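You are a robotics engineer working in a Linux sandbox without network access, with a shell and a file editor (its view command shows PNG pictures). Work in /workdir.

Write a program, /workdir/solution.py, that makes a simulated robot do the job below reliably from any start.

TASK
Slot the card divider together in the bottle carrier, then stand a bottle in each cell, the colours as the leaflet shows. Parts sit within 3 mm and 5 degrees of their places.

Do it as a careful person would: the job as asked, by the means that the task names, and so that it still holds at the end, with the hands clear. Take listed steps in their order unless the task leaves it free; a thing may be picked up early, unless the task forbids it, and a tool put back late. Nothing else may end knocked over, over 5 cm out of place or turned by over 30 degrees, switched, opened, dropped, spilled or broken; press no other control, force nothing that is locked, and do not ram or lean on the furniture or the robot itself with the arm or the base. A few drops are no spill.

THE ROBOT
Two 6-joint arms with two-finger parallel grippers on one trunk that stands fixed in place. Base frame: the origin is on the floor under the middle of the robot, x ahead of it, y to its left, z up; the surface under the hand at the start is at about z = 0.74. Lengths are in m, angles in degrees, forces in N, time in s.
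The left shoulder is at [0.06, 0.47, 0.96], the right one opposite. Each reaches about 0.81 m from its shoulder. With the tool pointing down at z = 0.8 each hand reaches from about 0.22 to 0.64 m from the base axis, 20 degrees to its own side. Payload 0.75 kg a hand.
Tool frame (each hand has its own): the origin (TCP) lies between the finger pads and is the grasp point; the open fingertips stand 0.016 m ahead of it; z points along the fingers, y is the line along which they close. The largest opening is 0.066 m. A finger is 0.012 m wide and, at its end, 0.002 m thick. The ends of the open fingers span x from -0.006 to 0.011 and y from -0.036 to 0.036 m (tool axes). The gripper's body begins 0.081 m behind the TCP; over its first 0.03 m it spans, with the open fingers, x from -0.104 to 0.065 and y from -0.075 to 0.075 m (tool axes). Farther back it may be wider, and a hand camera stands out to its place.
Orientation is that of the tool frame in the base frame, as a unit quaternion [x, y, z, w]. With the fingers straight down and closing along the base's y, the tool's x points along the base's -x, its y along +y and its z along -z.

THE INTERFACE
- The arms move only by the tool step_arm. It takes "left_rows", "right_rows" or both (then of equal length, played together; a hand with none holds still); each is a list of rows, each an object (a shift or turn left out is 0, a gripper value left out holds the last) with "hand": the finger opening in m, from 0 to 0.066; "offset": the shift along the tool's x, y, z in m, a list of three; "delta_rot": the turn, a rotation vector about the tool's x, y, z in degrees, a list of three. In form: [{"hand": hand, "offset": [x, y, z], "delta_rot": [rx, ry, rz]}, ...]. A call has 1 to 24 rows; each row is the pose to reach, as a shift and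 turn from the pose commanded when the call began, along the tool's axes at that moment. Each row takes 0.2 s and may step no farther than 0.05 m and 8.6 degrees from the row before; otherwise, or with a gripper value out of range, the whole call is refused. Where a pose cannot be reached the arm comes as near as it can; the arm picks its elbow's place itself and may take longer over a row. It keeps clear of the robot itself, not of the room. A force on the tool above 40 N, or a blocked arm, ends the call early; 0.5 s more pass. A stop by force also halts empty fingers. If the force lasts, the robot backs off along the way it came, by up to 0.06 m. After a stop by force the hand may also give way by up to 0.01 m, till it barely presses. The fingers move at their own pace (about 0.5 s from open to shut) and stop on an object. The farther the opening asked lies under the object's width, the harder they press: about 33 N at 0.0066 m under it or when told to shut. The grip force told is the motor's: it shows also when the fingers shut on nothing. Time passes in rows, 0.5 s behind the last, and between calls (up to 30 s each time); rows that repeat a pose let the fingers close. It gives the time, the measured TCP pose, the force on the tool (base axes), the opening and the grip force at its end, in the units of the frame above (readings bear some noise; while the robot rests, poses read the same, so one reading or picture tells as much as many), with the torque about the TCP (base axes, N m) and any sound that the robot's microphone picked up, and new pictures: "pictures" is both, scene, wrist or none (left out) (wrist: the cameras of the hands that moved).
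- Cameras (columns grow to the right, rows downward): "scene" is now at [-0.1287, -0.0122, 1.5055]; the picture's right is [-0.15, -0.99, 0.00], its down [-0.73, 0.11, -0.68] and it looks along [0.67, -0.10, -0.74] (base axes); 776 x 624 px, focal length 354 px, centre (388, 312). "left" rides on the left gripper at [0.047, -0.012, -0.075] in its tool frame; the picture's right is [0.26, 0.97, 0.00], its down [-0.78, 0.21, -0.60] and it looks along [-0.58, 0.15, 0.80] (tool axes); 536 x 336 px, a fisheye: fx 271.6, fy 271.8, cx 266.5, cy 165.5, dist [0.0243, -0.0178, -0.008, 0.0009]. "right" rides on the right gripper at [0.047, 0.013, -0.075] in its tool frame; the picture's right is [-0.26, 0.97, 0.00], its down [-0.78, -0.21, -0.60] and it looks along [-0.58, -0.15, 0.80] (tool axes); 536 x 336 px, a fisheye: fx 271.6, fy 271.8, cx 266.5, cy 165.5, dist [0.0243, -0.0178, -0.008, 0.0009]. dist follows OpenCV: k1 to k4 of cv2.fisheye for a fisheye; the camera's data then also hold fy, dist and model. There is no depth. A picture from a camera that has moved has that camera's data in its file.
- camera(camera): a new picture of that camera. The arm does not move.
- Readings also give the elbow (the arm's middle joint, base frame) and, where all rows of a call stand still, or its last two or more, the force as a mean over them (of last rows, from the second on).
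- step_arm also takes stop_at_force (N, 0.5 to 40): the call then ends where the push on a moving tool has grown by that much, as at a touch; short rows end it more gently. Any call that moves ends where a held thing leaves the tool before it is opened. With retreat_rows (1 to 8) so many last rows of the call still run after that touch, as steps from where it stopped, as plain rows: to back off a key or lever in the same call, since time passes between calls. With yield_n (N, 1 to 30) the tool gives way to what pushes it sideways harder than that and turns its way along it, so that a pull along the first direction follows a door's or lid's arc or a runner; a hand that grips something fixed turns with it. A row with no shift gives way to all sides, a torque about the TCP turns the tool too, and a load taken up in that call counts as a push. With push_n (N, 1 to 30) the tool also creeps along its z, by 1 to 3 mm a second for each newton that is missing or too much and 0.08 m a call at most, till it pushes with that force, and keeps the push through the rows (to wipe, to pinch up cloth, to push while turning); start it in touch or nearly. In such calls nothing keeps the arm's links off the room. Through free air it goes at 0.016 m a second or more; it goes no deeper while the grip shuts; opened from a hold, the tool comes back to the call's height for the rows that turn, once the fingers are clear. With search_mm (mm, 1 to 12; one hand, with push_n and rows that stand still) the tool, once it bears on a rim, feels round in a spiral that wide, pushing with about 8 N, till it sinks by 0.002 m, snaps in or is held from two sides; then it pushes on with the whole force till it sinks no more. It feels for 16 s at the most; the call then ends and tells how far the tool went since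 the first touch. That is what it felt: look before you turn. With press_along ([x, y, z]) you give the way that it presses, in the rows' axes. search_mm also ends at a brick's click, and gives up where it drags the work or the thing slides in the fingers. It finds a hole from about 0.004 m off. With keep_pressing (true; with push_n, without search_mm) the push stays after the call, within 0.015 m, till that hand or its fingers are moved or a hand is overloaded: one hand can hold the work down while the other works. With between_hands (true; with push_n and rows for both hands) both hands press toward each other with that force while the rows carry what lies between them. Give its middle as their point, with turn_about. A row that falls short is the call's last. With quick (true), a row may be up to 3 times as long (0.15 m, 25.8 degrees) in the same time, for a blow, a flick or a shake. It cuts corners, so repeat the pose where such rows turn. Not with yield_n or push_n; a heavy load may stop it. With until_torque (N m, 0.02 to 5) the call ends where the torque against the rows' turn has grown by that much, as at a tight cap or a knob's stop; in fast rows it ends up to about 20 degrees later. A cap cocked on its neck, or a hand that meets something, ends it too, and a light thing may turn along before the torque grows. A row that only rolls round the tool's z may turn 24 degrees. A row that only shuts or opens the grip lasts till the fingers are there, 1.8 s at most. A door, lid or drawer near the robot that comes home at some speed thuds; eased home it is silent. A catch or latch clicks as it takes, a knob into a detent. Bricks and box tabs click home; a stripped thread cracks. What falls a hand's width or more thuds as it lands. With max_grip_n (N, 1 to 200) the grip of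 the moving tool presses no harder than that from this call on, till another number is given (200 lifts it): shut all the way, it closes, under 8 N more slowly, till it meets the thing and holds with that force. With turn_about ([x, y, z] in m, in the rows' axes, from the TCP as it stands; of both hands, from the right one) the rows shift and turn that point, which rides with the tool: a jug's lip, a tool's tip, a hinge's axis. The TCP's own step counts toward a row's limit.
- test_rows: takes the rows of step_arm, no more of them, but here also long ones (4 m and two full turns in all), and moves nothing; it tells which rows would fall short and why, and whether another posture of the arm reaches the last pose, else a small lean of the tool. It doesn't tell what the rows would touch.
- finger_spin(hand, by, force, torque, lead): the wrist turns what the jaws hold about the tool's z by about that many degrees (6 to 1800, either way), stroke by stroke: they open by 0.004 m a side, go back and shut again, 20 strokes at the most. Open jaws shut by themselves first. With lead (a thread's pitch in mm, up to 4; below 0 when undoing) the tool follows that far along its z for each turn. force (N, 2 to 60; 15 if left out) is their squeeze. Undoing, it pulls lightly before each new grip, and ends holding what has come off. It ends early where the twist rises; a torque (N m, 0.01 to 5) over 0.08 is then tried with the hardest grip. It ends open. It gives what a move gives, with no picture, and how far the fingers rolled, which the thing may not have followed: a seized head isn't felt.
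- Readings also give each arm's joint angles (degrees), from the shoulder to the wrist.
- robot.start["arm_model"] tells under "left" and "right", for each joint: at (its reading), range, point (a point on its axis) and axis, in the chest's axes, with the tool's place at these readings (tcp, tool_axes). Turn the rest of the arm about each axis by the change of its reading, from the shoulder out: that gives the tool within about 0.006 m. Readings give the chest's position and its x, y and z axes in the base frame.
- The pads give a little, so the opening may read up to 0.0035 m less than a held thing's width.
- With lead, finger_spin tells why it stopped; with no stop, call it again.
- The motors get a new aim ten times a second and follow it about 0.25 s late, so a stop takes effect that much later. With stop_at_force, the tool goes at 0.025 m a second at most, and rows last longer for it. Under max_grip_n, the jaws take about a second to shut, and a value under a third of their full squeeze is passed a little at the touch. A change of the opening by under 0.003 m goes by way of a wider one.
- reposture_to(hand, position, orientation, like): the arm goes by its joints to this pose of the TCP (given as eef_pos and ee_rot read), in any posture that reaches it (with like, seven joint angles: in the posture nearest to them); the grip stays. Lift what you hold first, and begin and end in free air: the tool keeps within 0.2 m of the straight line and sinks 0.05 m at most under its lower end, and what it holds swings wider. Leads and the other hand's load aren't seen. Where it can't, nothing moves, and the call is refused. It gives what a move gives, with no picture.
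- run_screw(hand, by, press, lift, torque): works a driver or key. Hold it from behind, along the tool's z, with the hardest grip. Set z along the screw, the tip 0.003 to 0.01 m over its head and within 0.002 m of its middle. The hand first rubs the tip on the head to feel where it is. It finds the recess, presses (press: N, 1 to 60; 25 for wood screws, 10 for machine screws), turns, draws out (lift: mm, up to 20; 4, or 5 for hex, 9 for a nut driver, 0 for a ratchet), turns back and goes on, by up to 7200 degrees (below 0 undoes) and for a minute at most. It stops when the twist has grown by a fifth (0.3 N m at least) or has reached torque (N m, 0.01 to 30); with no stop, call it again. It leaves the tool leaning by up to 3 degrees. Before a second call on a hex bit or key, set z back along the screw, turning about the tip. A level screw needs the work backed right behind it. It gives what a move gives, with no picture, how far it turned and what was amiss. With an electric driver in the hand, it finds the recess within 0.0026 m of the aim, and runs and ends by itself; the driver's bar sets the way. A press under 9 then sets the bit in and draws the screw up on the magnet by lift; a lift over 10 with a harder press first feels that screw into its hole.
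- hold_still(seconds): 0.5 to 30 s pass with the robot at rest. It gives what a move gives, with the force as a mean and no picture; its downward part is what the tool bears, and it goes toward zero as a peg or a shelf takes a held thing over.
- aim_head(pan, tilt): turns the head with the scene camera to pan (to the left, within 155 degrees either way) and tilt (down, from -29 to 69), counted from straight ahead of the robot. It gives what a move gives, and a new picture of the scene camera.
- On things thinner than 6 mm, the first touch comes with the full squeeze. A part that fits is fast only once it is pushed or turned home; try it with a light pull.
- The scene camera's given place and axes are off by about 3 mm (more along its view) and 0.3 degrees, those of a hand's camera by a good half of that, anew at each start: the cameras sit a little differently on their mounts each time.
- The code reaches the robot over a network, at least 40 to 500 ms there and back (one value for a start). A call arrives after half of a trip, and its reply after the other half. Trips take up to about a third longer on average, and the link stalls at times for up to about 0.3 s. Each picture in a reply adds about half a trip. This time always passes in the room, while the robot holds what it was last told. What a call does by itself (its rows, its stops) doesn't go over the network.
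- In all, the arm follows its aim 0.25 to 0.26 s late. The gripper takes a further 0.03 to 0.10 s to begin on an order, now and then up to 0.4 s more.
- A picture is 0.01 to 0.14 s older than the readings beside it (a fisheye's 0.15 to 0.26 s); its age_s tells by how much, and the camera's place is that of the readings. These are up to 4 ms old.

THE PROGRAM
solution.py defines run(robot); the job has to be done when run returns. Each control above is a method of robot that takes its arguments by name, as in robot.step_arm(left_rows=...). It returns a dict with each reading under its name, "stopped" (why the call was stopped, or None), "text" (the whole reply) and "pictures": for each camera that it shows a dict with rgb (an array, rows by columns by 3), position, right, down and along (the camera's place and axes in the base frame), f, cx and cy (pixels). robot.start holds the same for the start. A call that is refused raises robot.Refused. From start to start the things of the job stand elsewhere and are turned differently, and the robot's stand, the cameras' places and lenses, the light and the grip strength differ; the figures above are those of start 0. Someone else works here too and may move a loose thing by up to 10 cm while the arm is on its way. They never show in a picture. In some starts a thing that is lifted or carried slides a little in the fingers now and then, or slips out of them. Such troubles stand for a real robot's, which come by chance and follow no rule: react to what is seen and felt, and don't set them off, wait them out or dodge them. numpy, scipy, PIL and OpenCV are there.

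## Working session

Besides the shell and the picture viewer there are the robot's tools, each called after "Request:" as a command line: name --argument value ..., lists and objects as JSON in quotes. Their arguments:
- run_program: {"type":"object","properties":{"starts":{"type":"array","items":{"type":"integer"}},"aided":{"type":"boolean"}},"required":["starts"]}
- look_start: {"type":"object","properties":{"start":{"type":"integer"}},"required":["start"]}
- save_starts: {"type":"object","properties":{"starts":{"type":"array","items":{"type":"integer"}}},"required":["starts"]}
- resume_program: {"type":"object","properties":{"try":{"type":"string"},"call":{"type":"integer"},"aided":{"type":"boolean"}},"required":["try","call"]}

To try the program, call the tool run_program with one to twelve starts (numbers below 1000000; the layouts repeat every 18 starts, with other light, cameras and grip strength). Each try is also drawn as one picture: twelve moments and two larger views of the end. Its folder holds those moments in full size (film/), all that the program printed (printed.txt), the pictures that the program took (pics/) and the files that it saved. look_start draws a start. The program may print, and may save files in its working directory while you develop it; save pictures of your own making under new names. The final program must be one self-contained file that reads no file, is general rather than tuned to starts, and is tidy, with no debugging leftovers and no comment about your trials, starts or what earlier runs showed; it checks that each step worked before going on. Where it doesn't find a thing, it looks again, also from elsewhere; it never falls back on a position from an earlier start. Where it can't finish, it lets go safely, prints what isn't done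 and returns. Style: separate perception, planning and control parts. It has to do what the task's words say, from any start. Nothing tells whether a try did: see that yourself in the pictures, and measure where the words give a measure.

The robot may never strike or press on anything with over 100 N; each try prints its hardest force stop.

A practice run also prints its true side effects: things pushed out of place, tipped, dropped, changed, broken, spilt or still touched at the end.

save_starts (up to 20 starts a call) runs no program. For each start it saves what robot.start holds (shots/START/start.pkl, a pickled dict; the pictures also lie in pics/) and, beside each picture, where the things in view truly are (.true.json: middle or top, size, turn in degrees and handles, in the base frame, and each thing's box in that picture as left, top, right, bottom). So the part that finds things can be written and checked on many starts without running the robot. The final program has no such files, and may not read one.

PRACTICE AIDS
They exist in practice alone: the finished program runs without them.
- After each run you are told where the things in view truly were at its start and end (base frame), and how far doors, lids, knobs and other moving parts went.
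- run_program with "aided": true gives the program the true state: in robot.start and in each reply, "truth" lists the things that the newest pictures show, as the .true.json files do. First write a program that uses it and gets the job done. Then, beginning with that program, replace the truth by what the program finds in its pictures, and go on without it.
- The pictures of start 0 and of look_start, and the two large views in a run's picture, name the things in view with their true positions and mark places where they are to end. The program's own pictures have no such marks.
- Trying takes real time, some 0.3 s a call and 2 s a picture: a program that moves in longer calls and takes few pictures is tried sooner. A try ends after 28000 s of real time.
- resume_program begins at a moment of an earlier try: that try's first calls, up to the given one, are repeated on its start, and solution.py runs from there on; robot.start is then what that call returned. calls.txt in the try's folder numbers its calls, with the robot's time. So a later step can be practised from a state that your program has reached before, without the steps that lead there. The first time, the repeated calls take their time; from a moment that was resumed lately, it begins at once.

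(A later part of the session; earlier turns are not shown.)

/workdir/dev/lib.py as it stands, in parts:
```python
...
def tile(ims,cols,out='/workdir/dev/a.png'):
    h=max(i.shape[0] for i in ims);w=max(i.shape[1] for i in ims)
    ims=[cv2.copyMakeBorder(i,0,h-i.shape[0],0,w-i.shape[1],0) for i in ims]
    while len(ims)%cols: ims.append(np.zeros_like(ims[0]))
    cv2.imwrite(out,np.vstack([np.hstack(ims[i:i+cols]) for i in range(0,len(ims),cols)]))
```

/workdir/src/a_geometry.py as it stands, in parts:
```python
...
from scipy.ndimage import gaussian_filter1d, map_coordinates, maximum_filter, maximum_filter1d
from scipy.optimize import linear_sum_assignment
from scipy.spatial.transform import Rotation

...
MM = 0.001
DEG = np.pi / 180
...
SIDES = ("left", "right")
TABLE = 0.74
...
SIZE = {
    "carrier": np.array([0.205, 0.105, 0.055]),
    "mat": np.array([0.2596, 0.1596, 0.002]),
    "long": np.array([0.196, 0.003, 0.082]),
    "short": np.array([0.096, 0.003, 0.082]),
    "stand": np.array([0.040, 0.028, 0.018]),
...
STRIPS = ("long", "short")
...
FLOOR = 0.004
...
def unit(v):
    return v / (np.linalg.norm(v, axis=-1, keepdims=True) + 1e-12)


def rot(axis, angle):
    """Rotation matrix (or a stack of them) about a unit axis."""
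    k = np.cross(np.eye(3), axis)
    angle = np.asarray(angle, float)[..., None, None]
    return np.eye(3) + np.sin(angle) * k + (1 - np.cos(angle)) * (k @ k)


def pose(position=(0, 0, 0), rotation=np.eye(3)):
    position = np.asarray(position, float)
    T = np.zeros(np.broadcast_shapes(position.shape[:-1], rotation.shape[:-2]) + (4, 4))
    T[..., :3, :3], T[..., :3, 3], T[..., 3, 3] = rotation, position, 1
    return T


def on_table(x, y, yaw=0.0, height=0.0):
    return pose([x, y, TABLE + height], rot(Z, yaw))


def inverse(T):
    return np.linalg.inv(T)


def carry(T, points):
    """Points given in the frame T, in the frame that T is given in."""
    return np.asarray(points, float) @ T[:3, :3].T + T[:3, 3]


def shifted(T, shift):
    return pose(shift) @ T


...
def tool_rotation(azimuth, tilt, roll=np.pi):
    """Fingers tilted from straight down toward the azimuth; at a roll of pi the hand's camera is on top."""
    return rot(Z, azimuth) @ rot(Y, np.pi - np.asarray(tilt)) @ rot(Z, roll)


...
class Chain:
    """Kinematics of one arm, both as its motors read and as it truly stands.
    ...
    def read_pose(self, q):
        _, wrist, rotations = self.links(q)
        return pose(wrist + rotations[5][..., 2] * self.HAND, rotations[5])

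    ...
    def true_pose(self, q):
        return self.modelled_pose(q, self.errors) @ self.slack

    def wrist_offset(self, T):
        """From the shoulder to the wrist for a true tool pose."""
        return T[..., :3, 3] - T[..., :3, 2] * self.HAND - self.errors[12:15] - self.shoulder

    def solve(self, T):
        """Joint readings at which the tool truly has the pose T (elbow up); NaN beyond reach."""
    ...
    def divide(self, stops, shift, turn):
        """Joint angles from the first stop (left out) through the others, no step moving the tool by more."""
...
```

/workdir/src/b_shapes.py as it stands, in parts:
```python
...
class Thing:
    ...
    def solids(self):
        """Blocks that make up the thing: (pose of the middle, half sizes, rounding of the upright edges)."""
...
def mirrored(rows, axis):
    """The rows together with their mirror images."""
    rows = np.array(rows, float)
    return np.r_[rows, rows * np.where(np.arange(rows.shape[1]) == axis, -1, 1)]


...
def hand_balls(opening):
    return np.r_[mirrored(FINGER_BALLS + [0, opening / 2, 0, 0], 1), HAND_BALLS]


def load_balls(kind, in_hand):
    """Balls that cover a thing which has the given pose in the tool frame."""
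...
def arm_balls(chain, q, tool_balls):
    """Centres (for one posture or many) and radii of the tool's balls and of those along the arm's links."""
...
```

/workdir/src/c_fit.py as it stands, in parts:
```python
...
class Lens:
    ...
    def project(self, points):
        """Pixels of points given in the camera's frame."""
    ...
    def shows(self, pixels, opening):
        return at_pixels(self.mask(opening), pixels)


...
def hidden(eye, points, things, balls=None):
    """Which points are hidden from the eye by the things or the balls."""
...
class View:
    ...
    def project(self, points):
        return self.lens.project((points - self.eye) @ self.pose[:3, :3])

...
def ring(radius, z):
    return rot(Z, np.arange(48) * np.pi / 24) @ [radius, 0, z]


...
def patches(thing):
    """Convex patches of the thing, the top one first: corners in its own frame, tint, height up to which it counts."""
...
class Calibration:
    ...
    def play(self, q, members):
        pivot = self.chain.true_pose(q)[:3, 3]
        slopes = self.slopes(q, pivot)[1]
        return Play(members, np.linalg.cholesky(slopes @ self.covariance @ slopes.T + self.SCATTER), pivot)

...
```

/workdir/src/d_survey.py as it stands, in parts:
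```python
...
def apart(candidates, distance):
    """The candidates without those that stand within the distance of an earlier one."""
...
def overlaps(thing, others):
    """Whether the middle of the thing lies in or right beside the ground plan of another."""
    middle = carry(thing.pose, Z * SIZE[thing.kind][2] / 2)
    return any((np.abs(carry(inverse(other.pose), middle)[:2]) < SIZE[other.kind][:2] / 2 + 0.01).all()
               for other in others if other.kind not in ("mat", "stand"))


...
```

View /workdir/dev/a.png

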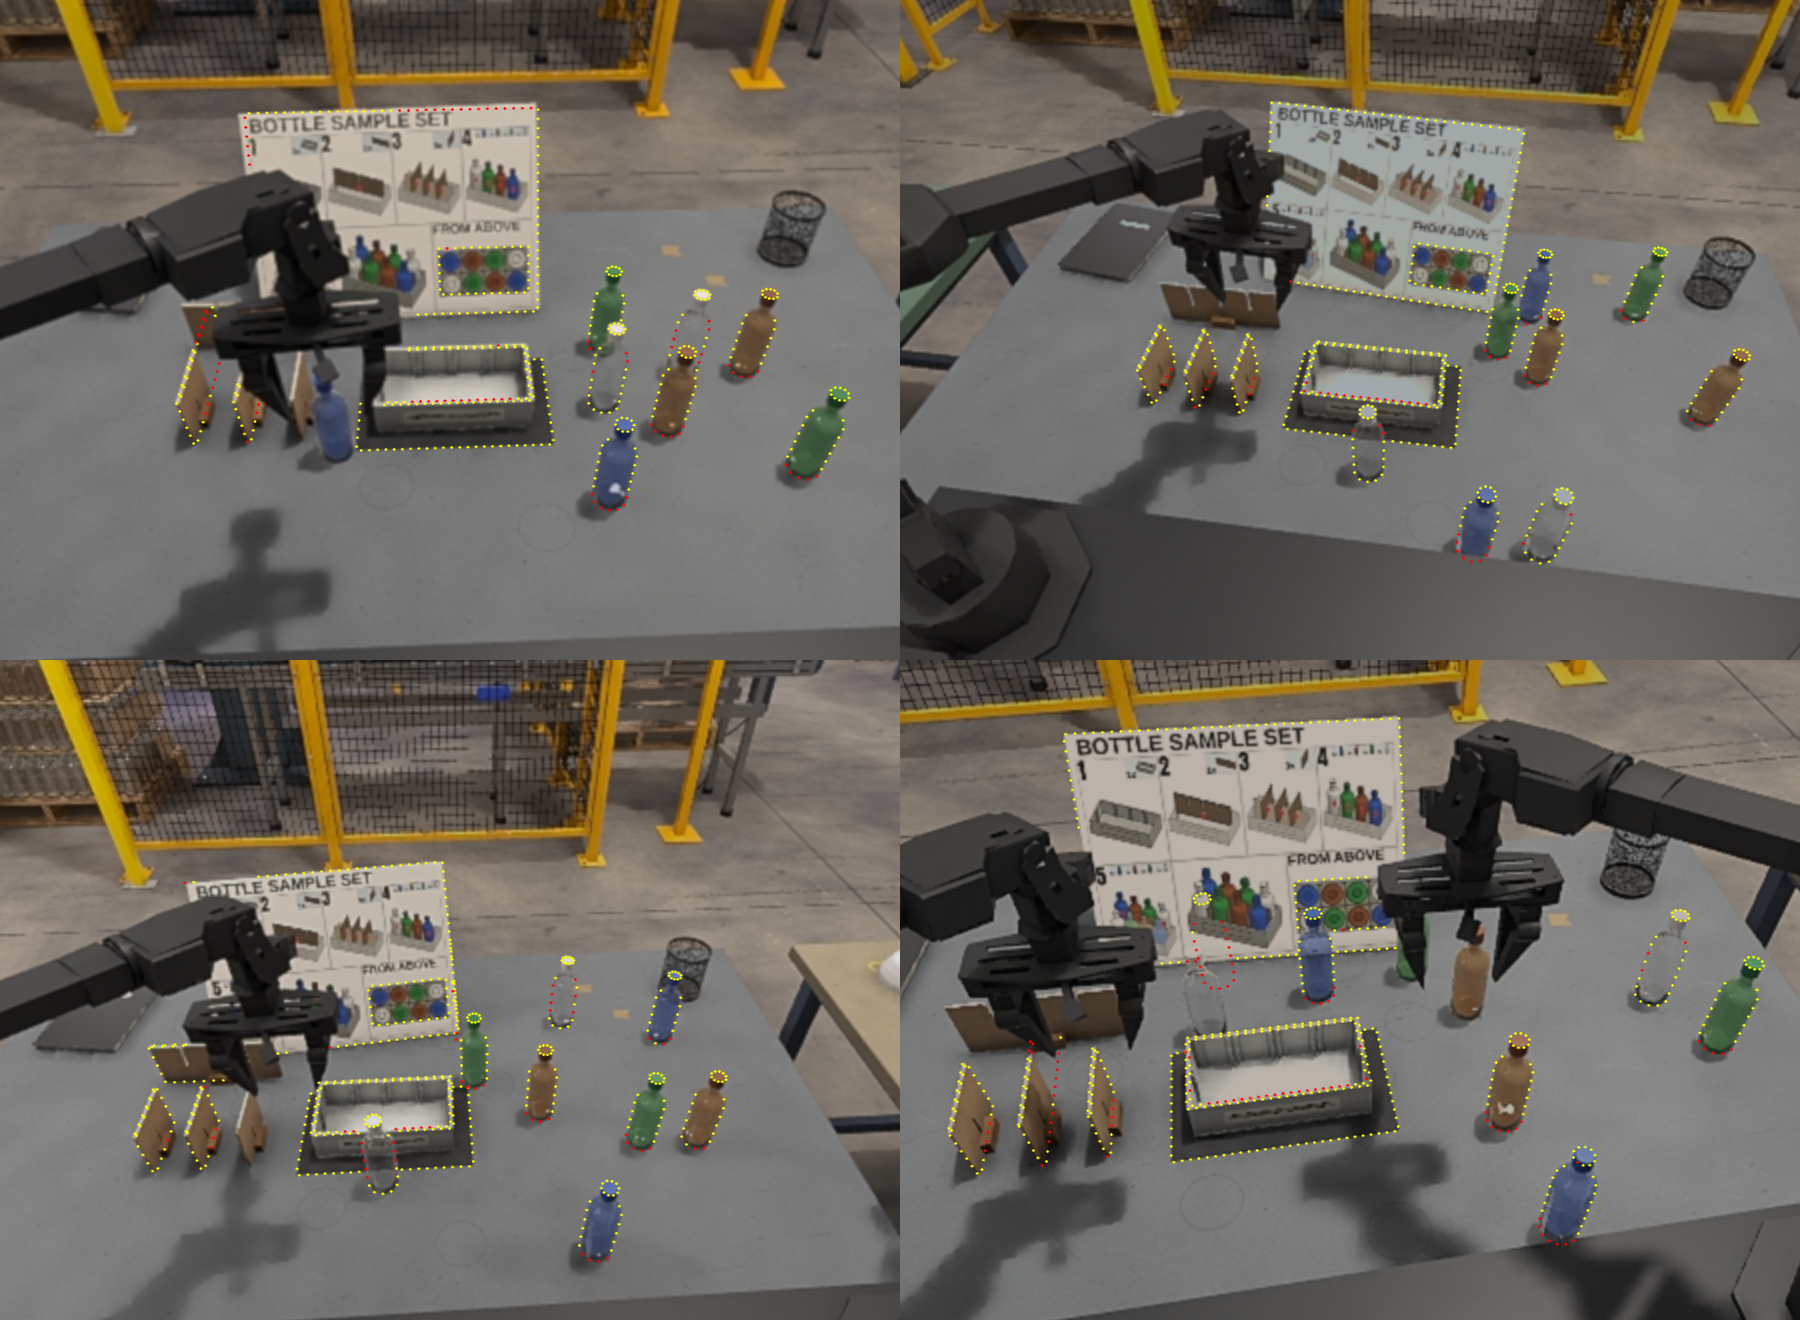

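```bash
cd /workdir && cat > src/e_plan.py <<'E'


# ======================================================================================================================
# Planning: clearance, routes and viewpoints
# ======================================================================================================================

WIDE_OPEN = 0.066
LONGEST_SPAN = 0.596
# The robot's own platform and the feet of its arms.
FURNITURE = [(pose([-0.13, 0, 0.785]), np.array([0.3, 0.7, 0.045]), 0),
             *((pose([0.06, y, 0.87]), np.full(3, 0.06), 0.06) for y in (-0.47, 0.47))]


def joined(balls):
    """One set of balls out of several, each for one posture or many."""
    return (np.concatenate([centres.reshape(-1, 3) for centres, _ in balls]),
            np.concatenate([np.broadcast_to(radii, centres.shape[:-1]).ravel() for centres, radii in balls]))


class Room:
    """What an arm has to keep clear of: the table (or a higher level), things and the other arm's balls."""

    def __init__(self, things, balls=None, level=TABLE):
        self.solids = FURNITURE + [solid for thing in things for solid in thing.solids()]
        self.balls, self.level = balls, level

    def clearance(self, centres, radii):
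        """The least gap of each set of balls, counted up to 5 cm."""
        points = centres.reshape(-1, 3)
        gaps = points[:, 2] - self.level
        for T, half, rounding in self.solids:
            near = (np.abs(points - T[:3, 3]) < np.abs(T[:3, :3]) @ half + 0.095).all(1)
            beyond = np.maximum(np.abs((points[near] - T[:3, 3]) @ T[:3, :3]) - half + [rounding, rounding, 0], 0)
            beside = np.maximum(np.hypot(beyond[:, 0], beyond[:, 1]) - rounding, 0)
            gaps[near] = np.minimum(gaps[near], np.hypot(beside, beyond[:, 2]))
        if self.balls is not None:
            distances, nearest = KDTree(self.balls[0]).query(points, 4)
            gaps = np.minimum(gaps, (distances - self.balls[1][nearest]).min(1))
        return np.minimum((gaps.reshape(centres.shape[:-1]) - radii).min(-1), 0.05)


def workable(chain, q):
    """Whether postures lie inside the joints' ranges, with neither elbow nor wrist straight or folded up."""
    inside = ((q > chain.low + 4 * DEG) & (q < chain.high - 4 * DEG)).all(-1)
    return inside & (q[..., 2] > 24 * DEG) & (q[..., 2] < 155 * DEG) & (q[..., 4] > 14 * DEG) & (q[..., 4] < 116 * DEG)


def level_path(chain, stops):
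    """A path through four stops on which the tool only turns as it must between the first and the last."""
    q = np.concatenate([np.linspace(a, b, 10) for a, b in zip(stops, stops[1:])])
    T, swing = chain.true_pose(q), rot(Z, q[:, 0])
    ends = Rotation.from_matrix((np.swapaxes(swing, 1, 2) @ T[:, :3, :3])[[0, -1]])
    R = swing @ Slerp([0, 1], ends)(np.clip((np.arange(30) - 10) / 9, 0, 1)).as_matrix()
    return chain.solve(pose(T[:, :3, 3] + (R - T[:, :3, :3])[:, :, 2] * chain.HAND, R))


def paced(chain, stops):
    """The path through the stops in rows of even length."""
    q = np.r_[[stops[0]], chain.divide(stops, 0.02, 5 * DEG)]
    T = chain.read_pose(q)
    D = inverse(T[:-1]) @ T[1:]
    length = np.r_[0, np.cumsum(np.max([np.linalg.norm(D[:, :3, 3], axis=1) / 0.028,
                                        Rotation.from_matrix(D[:, :3, :3]).magnitude() / (7 * DEG),
                                        np.abs(np.diff(q, axis=0)).max(1) / (10 * DEG)], axis=0) + 1e-9)]
    marks = np.linspace(0, length[-1], int(length[-1]) + 2)[1:]
    return np.transpose([np.interp(marks, length, column) for column in q.T])


def plan_route(chain, start, goal, tool_balls, room, upright=False, margin=0.015):
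    """Rows from one posture to another, drawing the hand up and in on the way as far as needed; or None."""
    ends = room.clearance(*arm_balls(chain, np.array([start, goal]), tool_balls))
    for share, high in itertools.product((0, 0.15, 0.3, 0.5, 0.75, 1), ([5, 70], [-25, 110])):
        lifted = [q + share * np.r_[0, np.array(high) * DEG - q[1:3], 0, 0, 0] for q in (start, goal)]
        stops = np.array([start, *lifted, goal])
        if upright:
            stops = level_path(chain, stops)
            if not (np.abs(np.diff(stops, axis=0)) < 1).all() or (np.abs(stops[:, 3:]) > chain.high[3:] - DEG).any():
                continue
        path = paced(chain, stops)
        rows = np.arange(len(path))
        needed = np.minimum(np.minimum(ends[0] + 0.004 * rows, ends[1] + 0.004 * rows[::-1]) - 2 * MM, margin)
        if (room.clearance(*arm_balls(chain, path, tool_balls)) >= needed).all():
            return path
    return None


def parked(chain, q):
    """A posture beside the work, out of the scene camera's way."""
    return np.r_[np.array([20 * np.sign(chain.shoulder[1]), -20, 108, 0, 88]) * DEG, np.clip(q[5], -2.7, 2.7)]


FROM_ABOVE = [(tilt, np.pi) for tilt in (25 * DEG, 37 * DEG, 50 * DEG, 62 * DEG)]
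FROM_ASIDE = [(tilt, 0.0) for tilt in (-10 * DEG, 3 * DEG, 15 * DEG, 27 * DEG)]
ASKEW = [(tilt, roll) for tilt in (15 * DEG, 35 * DEG) for roll in (-np.pi / 2, np.pi / 2)]


def viewpoints(calibration, aim, distances, attitudes, room, margin):
    """Free postures in which the hand's camera looks at the aim, and the camera's poses in them."""
    chain, mount = calibration.chain, calibration.lens.mount
    azimuth, tilt, roll, distance = np.transpose(
        [(a, *b, c) for a in np.arange(24) * 15 * DEG for b in attitudes for c in distances])
    R = tool_rotation(azimuth, tilt, roll) @ mount[:3, :3]
    cameras = pose(aim - distance[:, None] * R[:, :, 2], R)
    q = chain.solve(cameras @ inverse(mount))
    free = workable(chain, q) & (q[:, 2] > 35 * DEG)
    free[free] = room.clearance(*arm_balls(chain, q[free], hand_balls(WIDE_OPEN))) >= margin
    return q[free], cameras[free]


def share_in_sight(lens, cameras, points, things=(), balls=None):
    """For each pose of a hand's camera the share of the points that it would show."""
    shown = [lens.shows(lens.project(carry(inverse(T), points)), WIDE_OPEN) & ~hidden(T[:3, 3], points, things, balls)
             for T in cameras]
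    return np.mean(shown, axis=1) if shown else np.zeros(0)


def travel(start, goals):
    return np.abs(goals - start).max(-1)


def rim_points(carrier):
    corners = carry(carrier.pose, patches(carrier)[0][0])
    return np.linspace(corners, np.roll(corners, 1, 0), 6, endpoint=False).reshape(-1, 3) + Z * MM


def plan_calibration_view(calibration, start, carrier, room):
    """The posture whose picture of the carrier tells most about the arm's errors; or None."""
    first = not calibration.sightings
    q, cameras = viewpoints(calibration, carrier.top, (0.3, 0.35) if first else (0.24, 0.3, 0.36),
                            FROM_ABOVE + FROM_ASIDE + ASKEW, room, 0.05 if first else 0.025)
    merit = 8 * share_in_sight(calibration.lens, cameras, rim_points(carrier)) - 0.7 * travel(start, q)
    if not first:
        merit += [np.linalg.slogdet(calibration.play(joints, []).spread)[1] for joints in q]
    return q[merit.argmax()] if len(q) else None


def plan_overview(calibration, start, aim, carrier, room):
    """A posture for a picture of the table round the aim, if possible with the carrier in it; or None."""
    q, cameras = viewpoints(calibration, aim, (0.3, 0.35), FROM_ABOVE + FROM_ASIDE[:1], room, 0.025)
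    around = aim + np.r_[ring(0.08, 0)[::4], ring(0.17, 0)[::2]]
    merit = (2 * share_in_sight(calibration.lens, cameras, around) - 0.12 * travel(start, q)
             + share_in_sight(calibration.lens, cameras, rim_points(carrier)))
    return q[merit.argmax()] if len(q) else None


def plan_watch(calibration, start, thing, carrier, others, worker):
    """A posture from which the free hand sees a held thing over the carrier along the thing's y; or None."""
    x, y, z = SIZE[thing.kind] * [0.5, 0.5, 0.7]
    outline = carry(thing.pose, [[a * x, 0, b * z] for a in (-1, 1) for b in (0, 0.15, 0.3, 0.6, 1)] +
                    [[a * x, 0, 0] for a in (-0.5, 0, 0.5)])
    q, cameras = viewpoints(calibration, (2 * thing.pose[:3, 3] + carrier.top) / 3, (0.23, 0.28, 0.34), FROM_ASIDE,
                            Room(others, joined([worker])), 0.03)
    merit = np.abs(cameras[:, :3, 2] @ thing.pose[:3, 1]) - 0.15 * travel(start, q)
    merit -= 3 * np.linalg.norm(cameras[:, :3, 3] - thing.pose[:3, 3], axis=1)
    best = np.argsort(-merit)[:70]
    in_the_way = (worker[0][len(worker[0]) // 2], worker[1])
    merit = merit[best] + sum(
        weight * share_in_sight(calibration.lens, cameras[best], points, things, in_the_way)
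        for weight, points, things in ((2.5, outline, others), (1.5, rim_points(carrier), [*others, thing])))
    return q[best[merit.argmax()]] if len(q) else None


# ======================================================================================================================
# Planning: which hand takes a thing how, and by way of where
# ======================================================================================================================

RISES = np.array([0, 0.03, 0.06, 0.095, 0.125, 0.162])
TILTS = np.array([12, 20, 28, 35, 42, 49, 56, 63, 70, 76]) * DEG
# Where the TCP goes in the thing's frame, and how far the fingers open round it.
GRASP_POINT = {"long": [-0.025, 0, 0.072], "short": [-0.029, 0, 0.072], "bottle": [0, 0, 0.128]}
OPENING = {"long": 0.022, "short": 0.022, "bottle": 0.036}
THICKNESS = {"long": 0.003, "short": 0.003, "bottle": 0.02}


@dataclass(eq=False)
class Station:
    """How an arm stands at a thing: the thing's pose, the tool's in the thing's frame, the joints at each rise."""
    chain: Chain
    pose: np.ndarray
    grasp: np.ndarray
    joints: np.ndarray
    cost: float

    def swept(self, opening):
        return arm_balls(self.chain, self.joints, hand_balls(opening))


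@dataclass
class Leg:
    """One hand's share in moving a thing."""
    start: Station
    end: Station
    cost: float


def raised(chain, T, rise):
    """Tool poses moved up, and toward the shoulder as far as reach demands; and that distance."""
    T = shifted(T, np.multiply.outer(rise, Z))
    wrist = chain.wrist_offset(T)
    allowed = np.sqrt(np.maximum(LONGEST_SPAN ** 2 - wrist[..., 2] ** 2, 0))
    pull = np.maximum(np.linalg.norm(wrist[..., :2], axis=-1) - allowed, 0)
    return shifted(T, -pull[..., None] * unit(wrist * [1, 1, 0])), pull


def grasps_for(kind):
    return pose(GRASP_POINT[kind], tool_rotation(0.0, TILTS))


def ways_round(kind, T):
    """The poses in which the thing looks the same, each with no extra cost."""
    turns = 36 if kind == "bottle" else 2
    return T @ pose(rotation=rot(Z, np.arange(turns) * 2 * np.pi / turns)), np.zeros(turns)


def ways_to_take(thing):
    """As ways_round; a strip may also be taken by fingers that lean across it, at a cost."""
    poses, costs = ways_round(thing.kind, thing.pose)
    if thing.kind == "bottle":
        return poses, costs
    leans = np.r_[0, mirrored([[4], [7], [9], [11], [13], [16]], 0).ravel()]
    hinge = Z * GRASP_POINT[thing.kind][2]
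    leaning = pose(hinge, rot(X, leans * DEG)) @ pose(-hinge)
    return (poses[:, None] @ leaning).reshape(-1, 4, 4), np.tile(np.abs(leans), len(poses))


def find_stations(chain, kind, ways, grasps, room, straight, rises=RISES):
    """The best station for each grasp and each way that the wrist is rolled. The hand must be able to go straight
    up by `straight`, and the thing has to be clear of the room above that."""
    poses, extra = ways
    T, pull = raised(chain, (poses[:, None] @ grasps)[:, :, None], rises)
    q = chain.solve(T)
    able = workable(chain, q).all(-1) & ~pull[..., rises <= straight].any(-1)
    way, grasp = np.nonzero(able & (np.abs(np.diff(q, axis=-2)) < 1).all((-1, -2)))
    q, pull = q[way, grasp], pull[way, grasp]
    gap = room.clearance(*arm_balls(chain, q, hand_balls(OPENING[kind]))).min(-1)
    for index in np.unique(grasp):
        load = arm_balls(chain, q[grasp == index][:, rises > straight], load_balls(kind, inverse(grasps[index])))
        drawn_in = pull[grasp == index][:, rises > straight] > 0
        gap[grasp == index] = np.minimum(gap[grasp == index],
                                         np.where(drawn_in, room.clearance(*load), 1).min(-1, initial=1))
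    tilt = np.arccos(-grasps[grasp, 2, 2])
    cost = (extra[way] + ((tilt - 35 * DEG) / (20 * DEG)) ** 2 + np.exp((0.008 - gap) / 0.004) + 10 * pull[:, -1]
            + np.exp((36 * DEG - q[:, rises <= straight, 2].min(-1)) / (8 * DEG))
            + np.exp((20 * DEG - q[..., 4].min(-1)) / (8 * DEG))
            + np.exp((np.abs(q[..., 5]).max(-1) - 168 * DEG) / (5 * DEG)) + 0.2 * np.abs(np.pi - np.abs(q[:, 0, 5])))
    return {(grasp[k], q[k, 0, 5] > 0): Station(chain, poses[way[k]], grasps[grasp[k]], q[k], cost[k])
            for k in np.argsort(-cost) if gap[k] > 3 * MM}


def best_leg(kind, starts, ends):
    """The cheapest pair of stations with one grasp; a bottle is not swung round to the wrist's other roll."""
    legs = [Leg(a, b, a.cost + b.cost + 0.2 * travel(a.joints[-1], b.joints[-1]))
            for (grasp, roll), a in starts.items() for (other_grasp, other_roll), b in ends.items()
            if grasp == other_grasp and (roll == other_roll or kind != "bottle")]
    return min(legs, key=lambda leg: leg.cost, default=None)


def total(legs):
    return sum(leg.cost + 2.5 for leg in legs) if legs and all(legs) else np.inf


def plan_move(chains, thing, goal, others, spots=(), held=None):
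    """One or two legs that bring the thing to the goal, or None. Between two legs a strip goes from hand to hand and
    a bottle stands on one of the spots. `held` is the station of a hand that has the thing already."""
    kind, room = thing.kind, Room(others)
    grasps = np.r_[grasps_for(kind), [held.grasp] if held else np.zeros((0, 4, 4))]

    def stations(ways, straight):
        return {chain: find_stations(chain, kind, ways, grasps, room, straight) for chain in chains}

    def depth(T):
        return RISES[3] if overlaps(Thing(kind, T), [t for t in others if t.kind == "carrier"]) else RISES[1]

    def legs(starts, ends):
        return [best_leg(kind, starts[chain], ends[chain]) for chain in starts]

    starts = ({held.chain: {(len(grasps) - 1, held.joints[0, 5] > 0): held}} if held
              else stations(ways_to_take(thing), depth(thing.pose)))
    if not any(starts.values()):
        return None
    ends = stations(ways_round(kind, goal), depth(goal))
    plans = [[leg] for leg in legs(starts, ends)]
    if min(map(total, plans)) > 6 and any(ends.values()):
        if kind == "bottle":
            vias = [stations(ways_round(kind, spot), RISES[1]) for spot in spots]
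        else:
            vias = [{chain: meeting(chain, kind, grasps, room, x, y) for chain in chains}
                    for x in (0.34, 0.42) for y in (-0.05, 0.05)]
        plans += [[first, second] for via in vias for first in legs(starts, via) for second in legs(via, ends)
                  if first and second and (kind == "bottle" or first.end.chain is not second.start.chain)]
    best = min(plans, key=total)
    return best if total(best) < np.inf else None


def meeting(chain, kind, grasps, room, x, y):
    """Stations at a strip that is held up across the table, each hand at its own end."""
    T = on_table(x, y, -np.sign(chain.shoulder[1]) * np.pi / 2, RISES[-1] + 0.01)
    stations = find_stations(chain, kind, (T[None], np.zeros(1)), grasps, room, 1.0, RISES[:3])
    return {key: station for key, station in stations.items() if np.arccos(-station.grasp[2, 2]) > 38 * DEG}


def free_spots(things):
    """Places on the table with room round a bottle, those that both arms reach best first."""
    spots = np.mgrid[0.27:0.66:0.03, -0.54:0.4:0.03, TABLE:TABLE + 1].reshape(3, -1).T
    column = spots[:, None] + np.outer([0, 0.06, 0.12], Z)
    spots = spots[Room(things, level=0).clearance(column, np.array([0.01, 0.035, 0.035])) > 0.03]
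    return [pose(spot) for spot in spots[np.argsort(np.hypot(spots[:, 0] - 0.06, np.abs(spots[:, 1]) + 0.47))]]
E
sed -i 's/^from scipy.ndimage import .*/from scipy.ndimage import map_coordinates, maximum_filter/; s/^from scipy.optimize import linear_sum_assignment/from scipy.spatial import KDTree/; s/^from scipy.spatial.transform import Rotation/from scipy.spatial.transform import Rotation, Slerp/' src/a_geometry.py
cat >> dev/lib.py <<'E'
KIND={'long divider strip':'long','short divider strip':'short','miniature bottle':'bottle','bottle carrier':'carrier'}
def layout(i):
    seen={}
    for f in glob.glob(f'/workdir/shots/{i%18}/pics/*.true.json'):
        for t in json.load(open(f))['things']:
            if t['name'] in KIND:seen[tuple(t['centre'])]=Thing(KIND[t['name']],on_table(*t['centre'][:2],t['yaw']*DEG,.002*('carr' in t['name'])))
    return list(seen.values())
E
cat > dev/p1.py <<'E'
from lib import *
LF=[(.7,0),(.67,.06),(.75,-.07),(.69,.08),(.69,.07),(.78,.06),(.75,.08),(.7,-.05),(.68,-.14),(.7,.13),(.76,-.04),(.7,-.05),(.71,-.07),(.7,.18),(.67,.21),(.81,.07),(.69,.02),(.74,.05)]
for i in map(int,sys.argv[1:]):
    st=pickle.load(open(f'shots/{i}/start.pkl','rb'));ch=[Chain(s,st) for s in SIDES];A=layout(i);car=[t for t in A if t.kind=='carrier'][0];t0=time.time()
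    A+=[Thing('stand',t.pose) for t in A if t.kind in STRIPS]+[Thing('mat',shifted(car.pose,-.002*Z)),Thing("leaflet",on_table(*LF[i],-np.pi/2,.008)@pose(rotation=rot(X,-LEAFLET_LEAN)))]
    places=[('long',pose([0,0,FLOOR]))]+[('short',pose([x,0,FLOOR],rot(Z,np.pi/2))) for x in(0,.05,-.05)]+[('bottle',pose([c*.05,r*.05,FLOOR])) for r in(-.5,.5) for c in(-1.5,-.5,.5,1.5)]
    loose=[t for t in A if t.kind in('long','short','bottle')];out=[]
    for k,P in places:
        c=[t for t in loose if t.kind==k]
        if not c:out.append('none');continue
        t=min(c,key=lambda t:t.pose[1,3]) if k!='bottle' else c[0];O=[x for x in A if x is not t]
        sp=[x.pose for x in apart([Thing('bottle',s) for s in free_spots(O)],.07)[:6]]
        p=plan_move(ch,t,car.pose@P,O,sp);tag=''
        if not p:tag='BLOCK';p=plan_move(ch,t,car.pose@P,[x for x in O if x not in loose or x.kind!='bottle'],sp)
        out.append(tag+('>'.join('%s%d(%.0f)'%(l.start.chain.side[0],round(np.arccos(-l.start.grasp[2,2])/DEG),l.cost) for l in p) if p else 'FAIL%s'%t.pose[:2,3]))
        t.pose=car.pose@P;loose.remove(t)
    print(i,'%.0fs'%(time.time()-t0),' '.join(out),flush=True)
E
export OMP_NUM_THREADS=1; python3 dev/p1.py 0 1 2 3 4 5 6 7 8 > /tmp/p1a 2>&1 & OMP_NUM_THREADS=1 python3 dev/p1.py 9 10 11 12 13 14 15 16 17 > /tmp/p1b 2>&1; wait; cat /tmp/p1a /tmp/p1b
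```

```text
0 8s l35(1) l35(2) l42(4) l28(2) r49(4) r35(1) r35(1) r35(1) r35(1)>l28(1) r35(3) r35(2) r35(2)
1 4s l35(1) l35(2) l42(4) l28(2) r42(1) r35(1) r35(1) r35(2) r35(1)>l28(1) r35(3) r35(2) r35(2)
2 4s l42(8)>r42(1) BLOCKl42(2)>r42(2) BLOCKl42(2)>r42(2) BLOCKl42(3) l35(1) r35(1) r35(1) r35(1) l35(2) r35(3) r35(2) BLOCKFAIL[0.66 0.01]
3 5s l35(1) l20(4) l42(4) l20(3) l35(1) r35(1) r35(1) r35(1) r35(1)>l28(1) r35(3) r35(2) r35(2)
4 4s l35(1) l12(6) BLOCKl42(4) l28(2) l35(1) r35(1) r35(1) r35(1) r35(1)>l28(1) r35(3) r35(2) r42(2)
5 4s BLOCKFAIL[0.69 0.33] l35(2) l49(6) l28(3) l35(1) BLOCKFAIL[ 0.72 -0.06] r42(2) r35(1) r35(1)>l28(2) r35(1)>l35(3) BLOCKFAIL[ 0.48 -0.42] BLOCKFAIL[ 0.79 -0.31]
6 6s BLOCKFAIL[0.69 0.28] BLOCKl49(5) l42(3)>r42(2) l28(3) r35(1)>l35(1) r42(2) r42(1) r35(1) r35(1)>l35(2) BLOCKFAIL[ 0.61 -0.42] BLOCKFAIL[ 0.4  -0.19] l35(1)>r35(2)
7 3s l42(8)>r42(1) BLOCKl42(2)>r42(2) BLOCKl42(2)>r42(2) l42(3) r35(2) r35(1) r35(1) r35(1) l42(3) r35(3) r35(2) r35(2)
8 4s l42(5) BLOCKl42(2)>r42(2) l42(2)>r70(11) BLOCKl42(4) l35(1) r35(1) r35(1) r35(1) r28(1) r35(2) r35(2) r35(1)
9 7s l35(1) BLOCKl42(2) l28(3) l28(2) l35(1) l35(1) r42(2) r35(1) r35(1)>l35(1) r35(1)>l28(2) l28(2) r49(4)
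10 4s l42(8)>r42(1) l42(2)>r42(2) l42(2)>r42(2) l42(3) r35(1) r35(1) r35(1) r35(1) r49(4)>l35(2) r35(3) r35(2) r35(2)
11 4s l35(2) BLOCKl42(4) BLOCKl42(2)>r42(2) l20(4) r42(1) r35(1) r35(1) r35(1) r35(3) r35(2) r35(2) r35(1)
12 4s l42(5) BLOCKl42(2)>r42(2) BLOCKl42(2)>r42(2) l42(4) r35(1) r35(1) r35(1) r35(1) r28(2) r35(2) r35(1) r49(3)
13 10s l28(4) l12(4) l20(4) l12(4) l35(1) r56(9) r42(3) r42(3) r35(1)>l28(1) r35(1)>l28(2) r35(1)>l35(2) r49(4)
14 6s l35(1) l12(5) l12(4) l28(2) l42(2) r49(3) l28(1) r35(1) l42(3) r35(1)>l28(2) r42(1)>l28(2) r42(2)
15 4s BLOCKFAIL[0.69 0.28] l49(5) l42(3)>r42(2) l28(3) r35(1)>l35(1) r42(2) r35(1) r35(1) BLOCKFAIL[ 0.7  -0.05] BLOCKFAIL[ 0.53 -0.22] BLOCKFAIL[ 0.36 -0.11] BLOCKFAIL[0.73 0.13]
16 4s l35(1) l35(2) l42(4) l28(2) l35(1) r35(1) r35(1) r35(1) r35(1)>l28(1) r35(3) r35(2) r42(3)
17 8s l35(6) BLOCKl42(2) BLOCKl42(2)>r42(2) l20(3) r56(7) r35(1) r35(1) r35(1) r35(1)>l28(1) r35(1)>l35(3) r35(3) l49(4)>r35(2)
```

```bash
cd /workdir && ls -la . src dev runs && wc -l src/*.py
```

```text
.:
total 56
drwxr-xr-x  8 agent agent  4096 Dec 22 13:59 .
drwxr-xr-x 22 root  root   4096 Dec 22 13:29 ..
drwxr-xr-x  3 agent agent  4096 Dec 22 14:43 dev
drwxr-xr-x  2 agent agent  4096 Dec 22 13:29 pics
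drwxr-xr-x 10 agent agent  4096 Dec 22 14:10 runs
drwxr-xr-x 20 agent agent  4096 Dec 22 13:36 shots
-rw-r--r--  1 agent agent 18701 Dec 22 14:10 solution.py
drwxr-xr-x  2 agent agent  4096 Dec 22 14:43 src
drwxr-xr-x  3 agent agent  4096 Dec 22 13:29 start0

dev:
total 17836
drwxr-xr-x 3 agent agent    4096 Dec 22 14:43 .
drwxr-xr-x 8 agent agent    4096 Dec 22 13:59 ..
-rw-r--r-- 1 agent agent 2605813 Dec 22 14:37 a.png
-rw-r--r-- 1 agent agent 1165050 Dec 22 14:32 b.png
-rw-r--r-- 1 agent agent 2347062 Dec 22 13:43 c.png
-rw-r--r-- 1 agent agent  213747 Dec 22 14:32 cal0.pkl
-rw-r--r-- 1 agent agent    1316 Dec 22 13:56 f1.py
-rw-r--r-- 1 agent agent     319 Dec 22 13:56 f2.py
-rw-r--r-- 1 agent agent     377 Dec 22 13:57 f3.py
-rw-r--r-- 1 agent agent    2201 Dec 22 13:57 f4.py
-rw-r--r-- 1 agent agent     929 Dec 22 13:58 g1.py
-rw-r--r-- 1 agent agent     991 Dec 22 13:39 k0.py
-rw-r--r-- 1 agent agent    1701 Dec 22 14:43 lib.py
-rw-r--r-- 1 agent agent     179 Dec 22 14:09 ls7.py
-rw-r--r-- 1 agent agent     789 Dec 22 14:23 lt.py
-rw-r--r-- 1 agent agent 3869313 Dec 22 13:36 m0.png
-rw-r--r-- 1 agent agent 3380599 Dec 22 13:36 m1.png
-rw-r--r-- 1 agent agent 3765550 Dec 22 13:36 m2.png
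-rw-r--r-- 1 agent agent     965 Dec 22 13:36 mont.py
-rw-r--r-- 1 agent agent    1563 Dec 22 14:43 p1.py
-rw-r--r-- 1 agent agent    5534 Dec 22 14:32 poses3.pkl
-rw-r--r-- 1 agent agent  774335 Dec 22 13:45 res.pkl
-rw-r--r-- 1 agent agent    1214 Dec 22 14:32 t1.py
-rw-r--r-- 1 agent agent    2446 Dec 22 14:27 t2.py
-rw-r--r-- 1 agent agent    3840 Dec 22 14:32 t3.py
-rw-r--r-- 1 agent agent     602 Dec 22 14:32 t4.py
-rw-r--r-- 1 agent agent    2241 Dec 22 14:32 t5.py
-rw-r--r-- 1 agent agent    1694 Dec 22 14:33 t6.py
-rw-r--r-- 1 agent agent     962 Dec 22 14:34 t7.py
-rw-r--r-- 1 agent agent     783 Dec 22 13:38 tile.py
-rw-r--r-- 1 agent agent    2486 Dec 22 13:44 v0.py
-rw-r--r-- 1 agent agent    4173 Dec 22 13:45 v1.py
-rw-r--r-- 1 agent agent    2598 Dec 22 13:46 v2.py
-rw-r--r-- 1 agent agent    2582 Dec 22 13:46 v3.py
drwxr-xr-x 2 agent agent    4096 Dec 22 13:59 x

runs:
total 40
drwxr-xr-x 10 agent agent 4096 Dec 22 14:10 .
drwxr-xr-x  8 agent agent 4096 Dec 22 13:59 ..
drwxr-xr-x  4 agent agent 4096 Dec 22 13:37 002_start3
drwxr-xr-x  4 agent agent 4096 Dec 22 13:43 003_start0
drwxr-xr-x  4 agent agent 4096 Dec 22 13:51 004_start0
drwxr-xr-x  4 agent agent 4096 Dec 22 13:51 004_start1
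drwxr-xr-x  4 agent agent 4096 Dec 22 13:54 005_start1
drwxr-xr-x  4 agent agent 4096 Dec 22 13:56 006_start1
drwxr-xr-x  4 agent agent 4096 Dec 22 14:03 007_start0
drwxr-xr-x  4 agent agent 4096 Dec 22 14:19 008_start0

src:
total 76
drwxr-xr-x 2 agent agent  4096 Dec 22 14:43 .
drwxr-xr-x 8 agent agent  4096 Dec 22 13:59 ..
-rw-r--r-- 1 agent agent  9826 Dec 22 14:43 a_geometry.py
-rw-r--r-- 1 agent agent  2913 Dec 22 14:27 b_shapes.py
-rw-r--r-- 1 agent agent 18085 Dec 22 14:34 c_fit.py
-rw-r--r-- 1 agent agent  7919 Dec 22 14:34 d_survey.py
-rw-r--r-- 1 agent agent 16034 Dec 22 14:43 e_plan.py
-rw-r--r-- 1 agent agent  4468 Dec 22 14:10 f_arm.py
  235 src/a_geometry.py
   65 src/b_shapes.py
  351 src/c_fit.py
  152 src/d_survey.py
  307 src/e_plan.py
   92 src/f_arm.py
 1202 total
```

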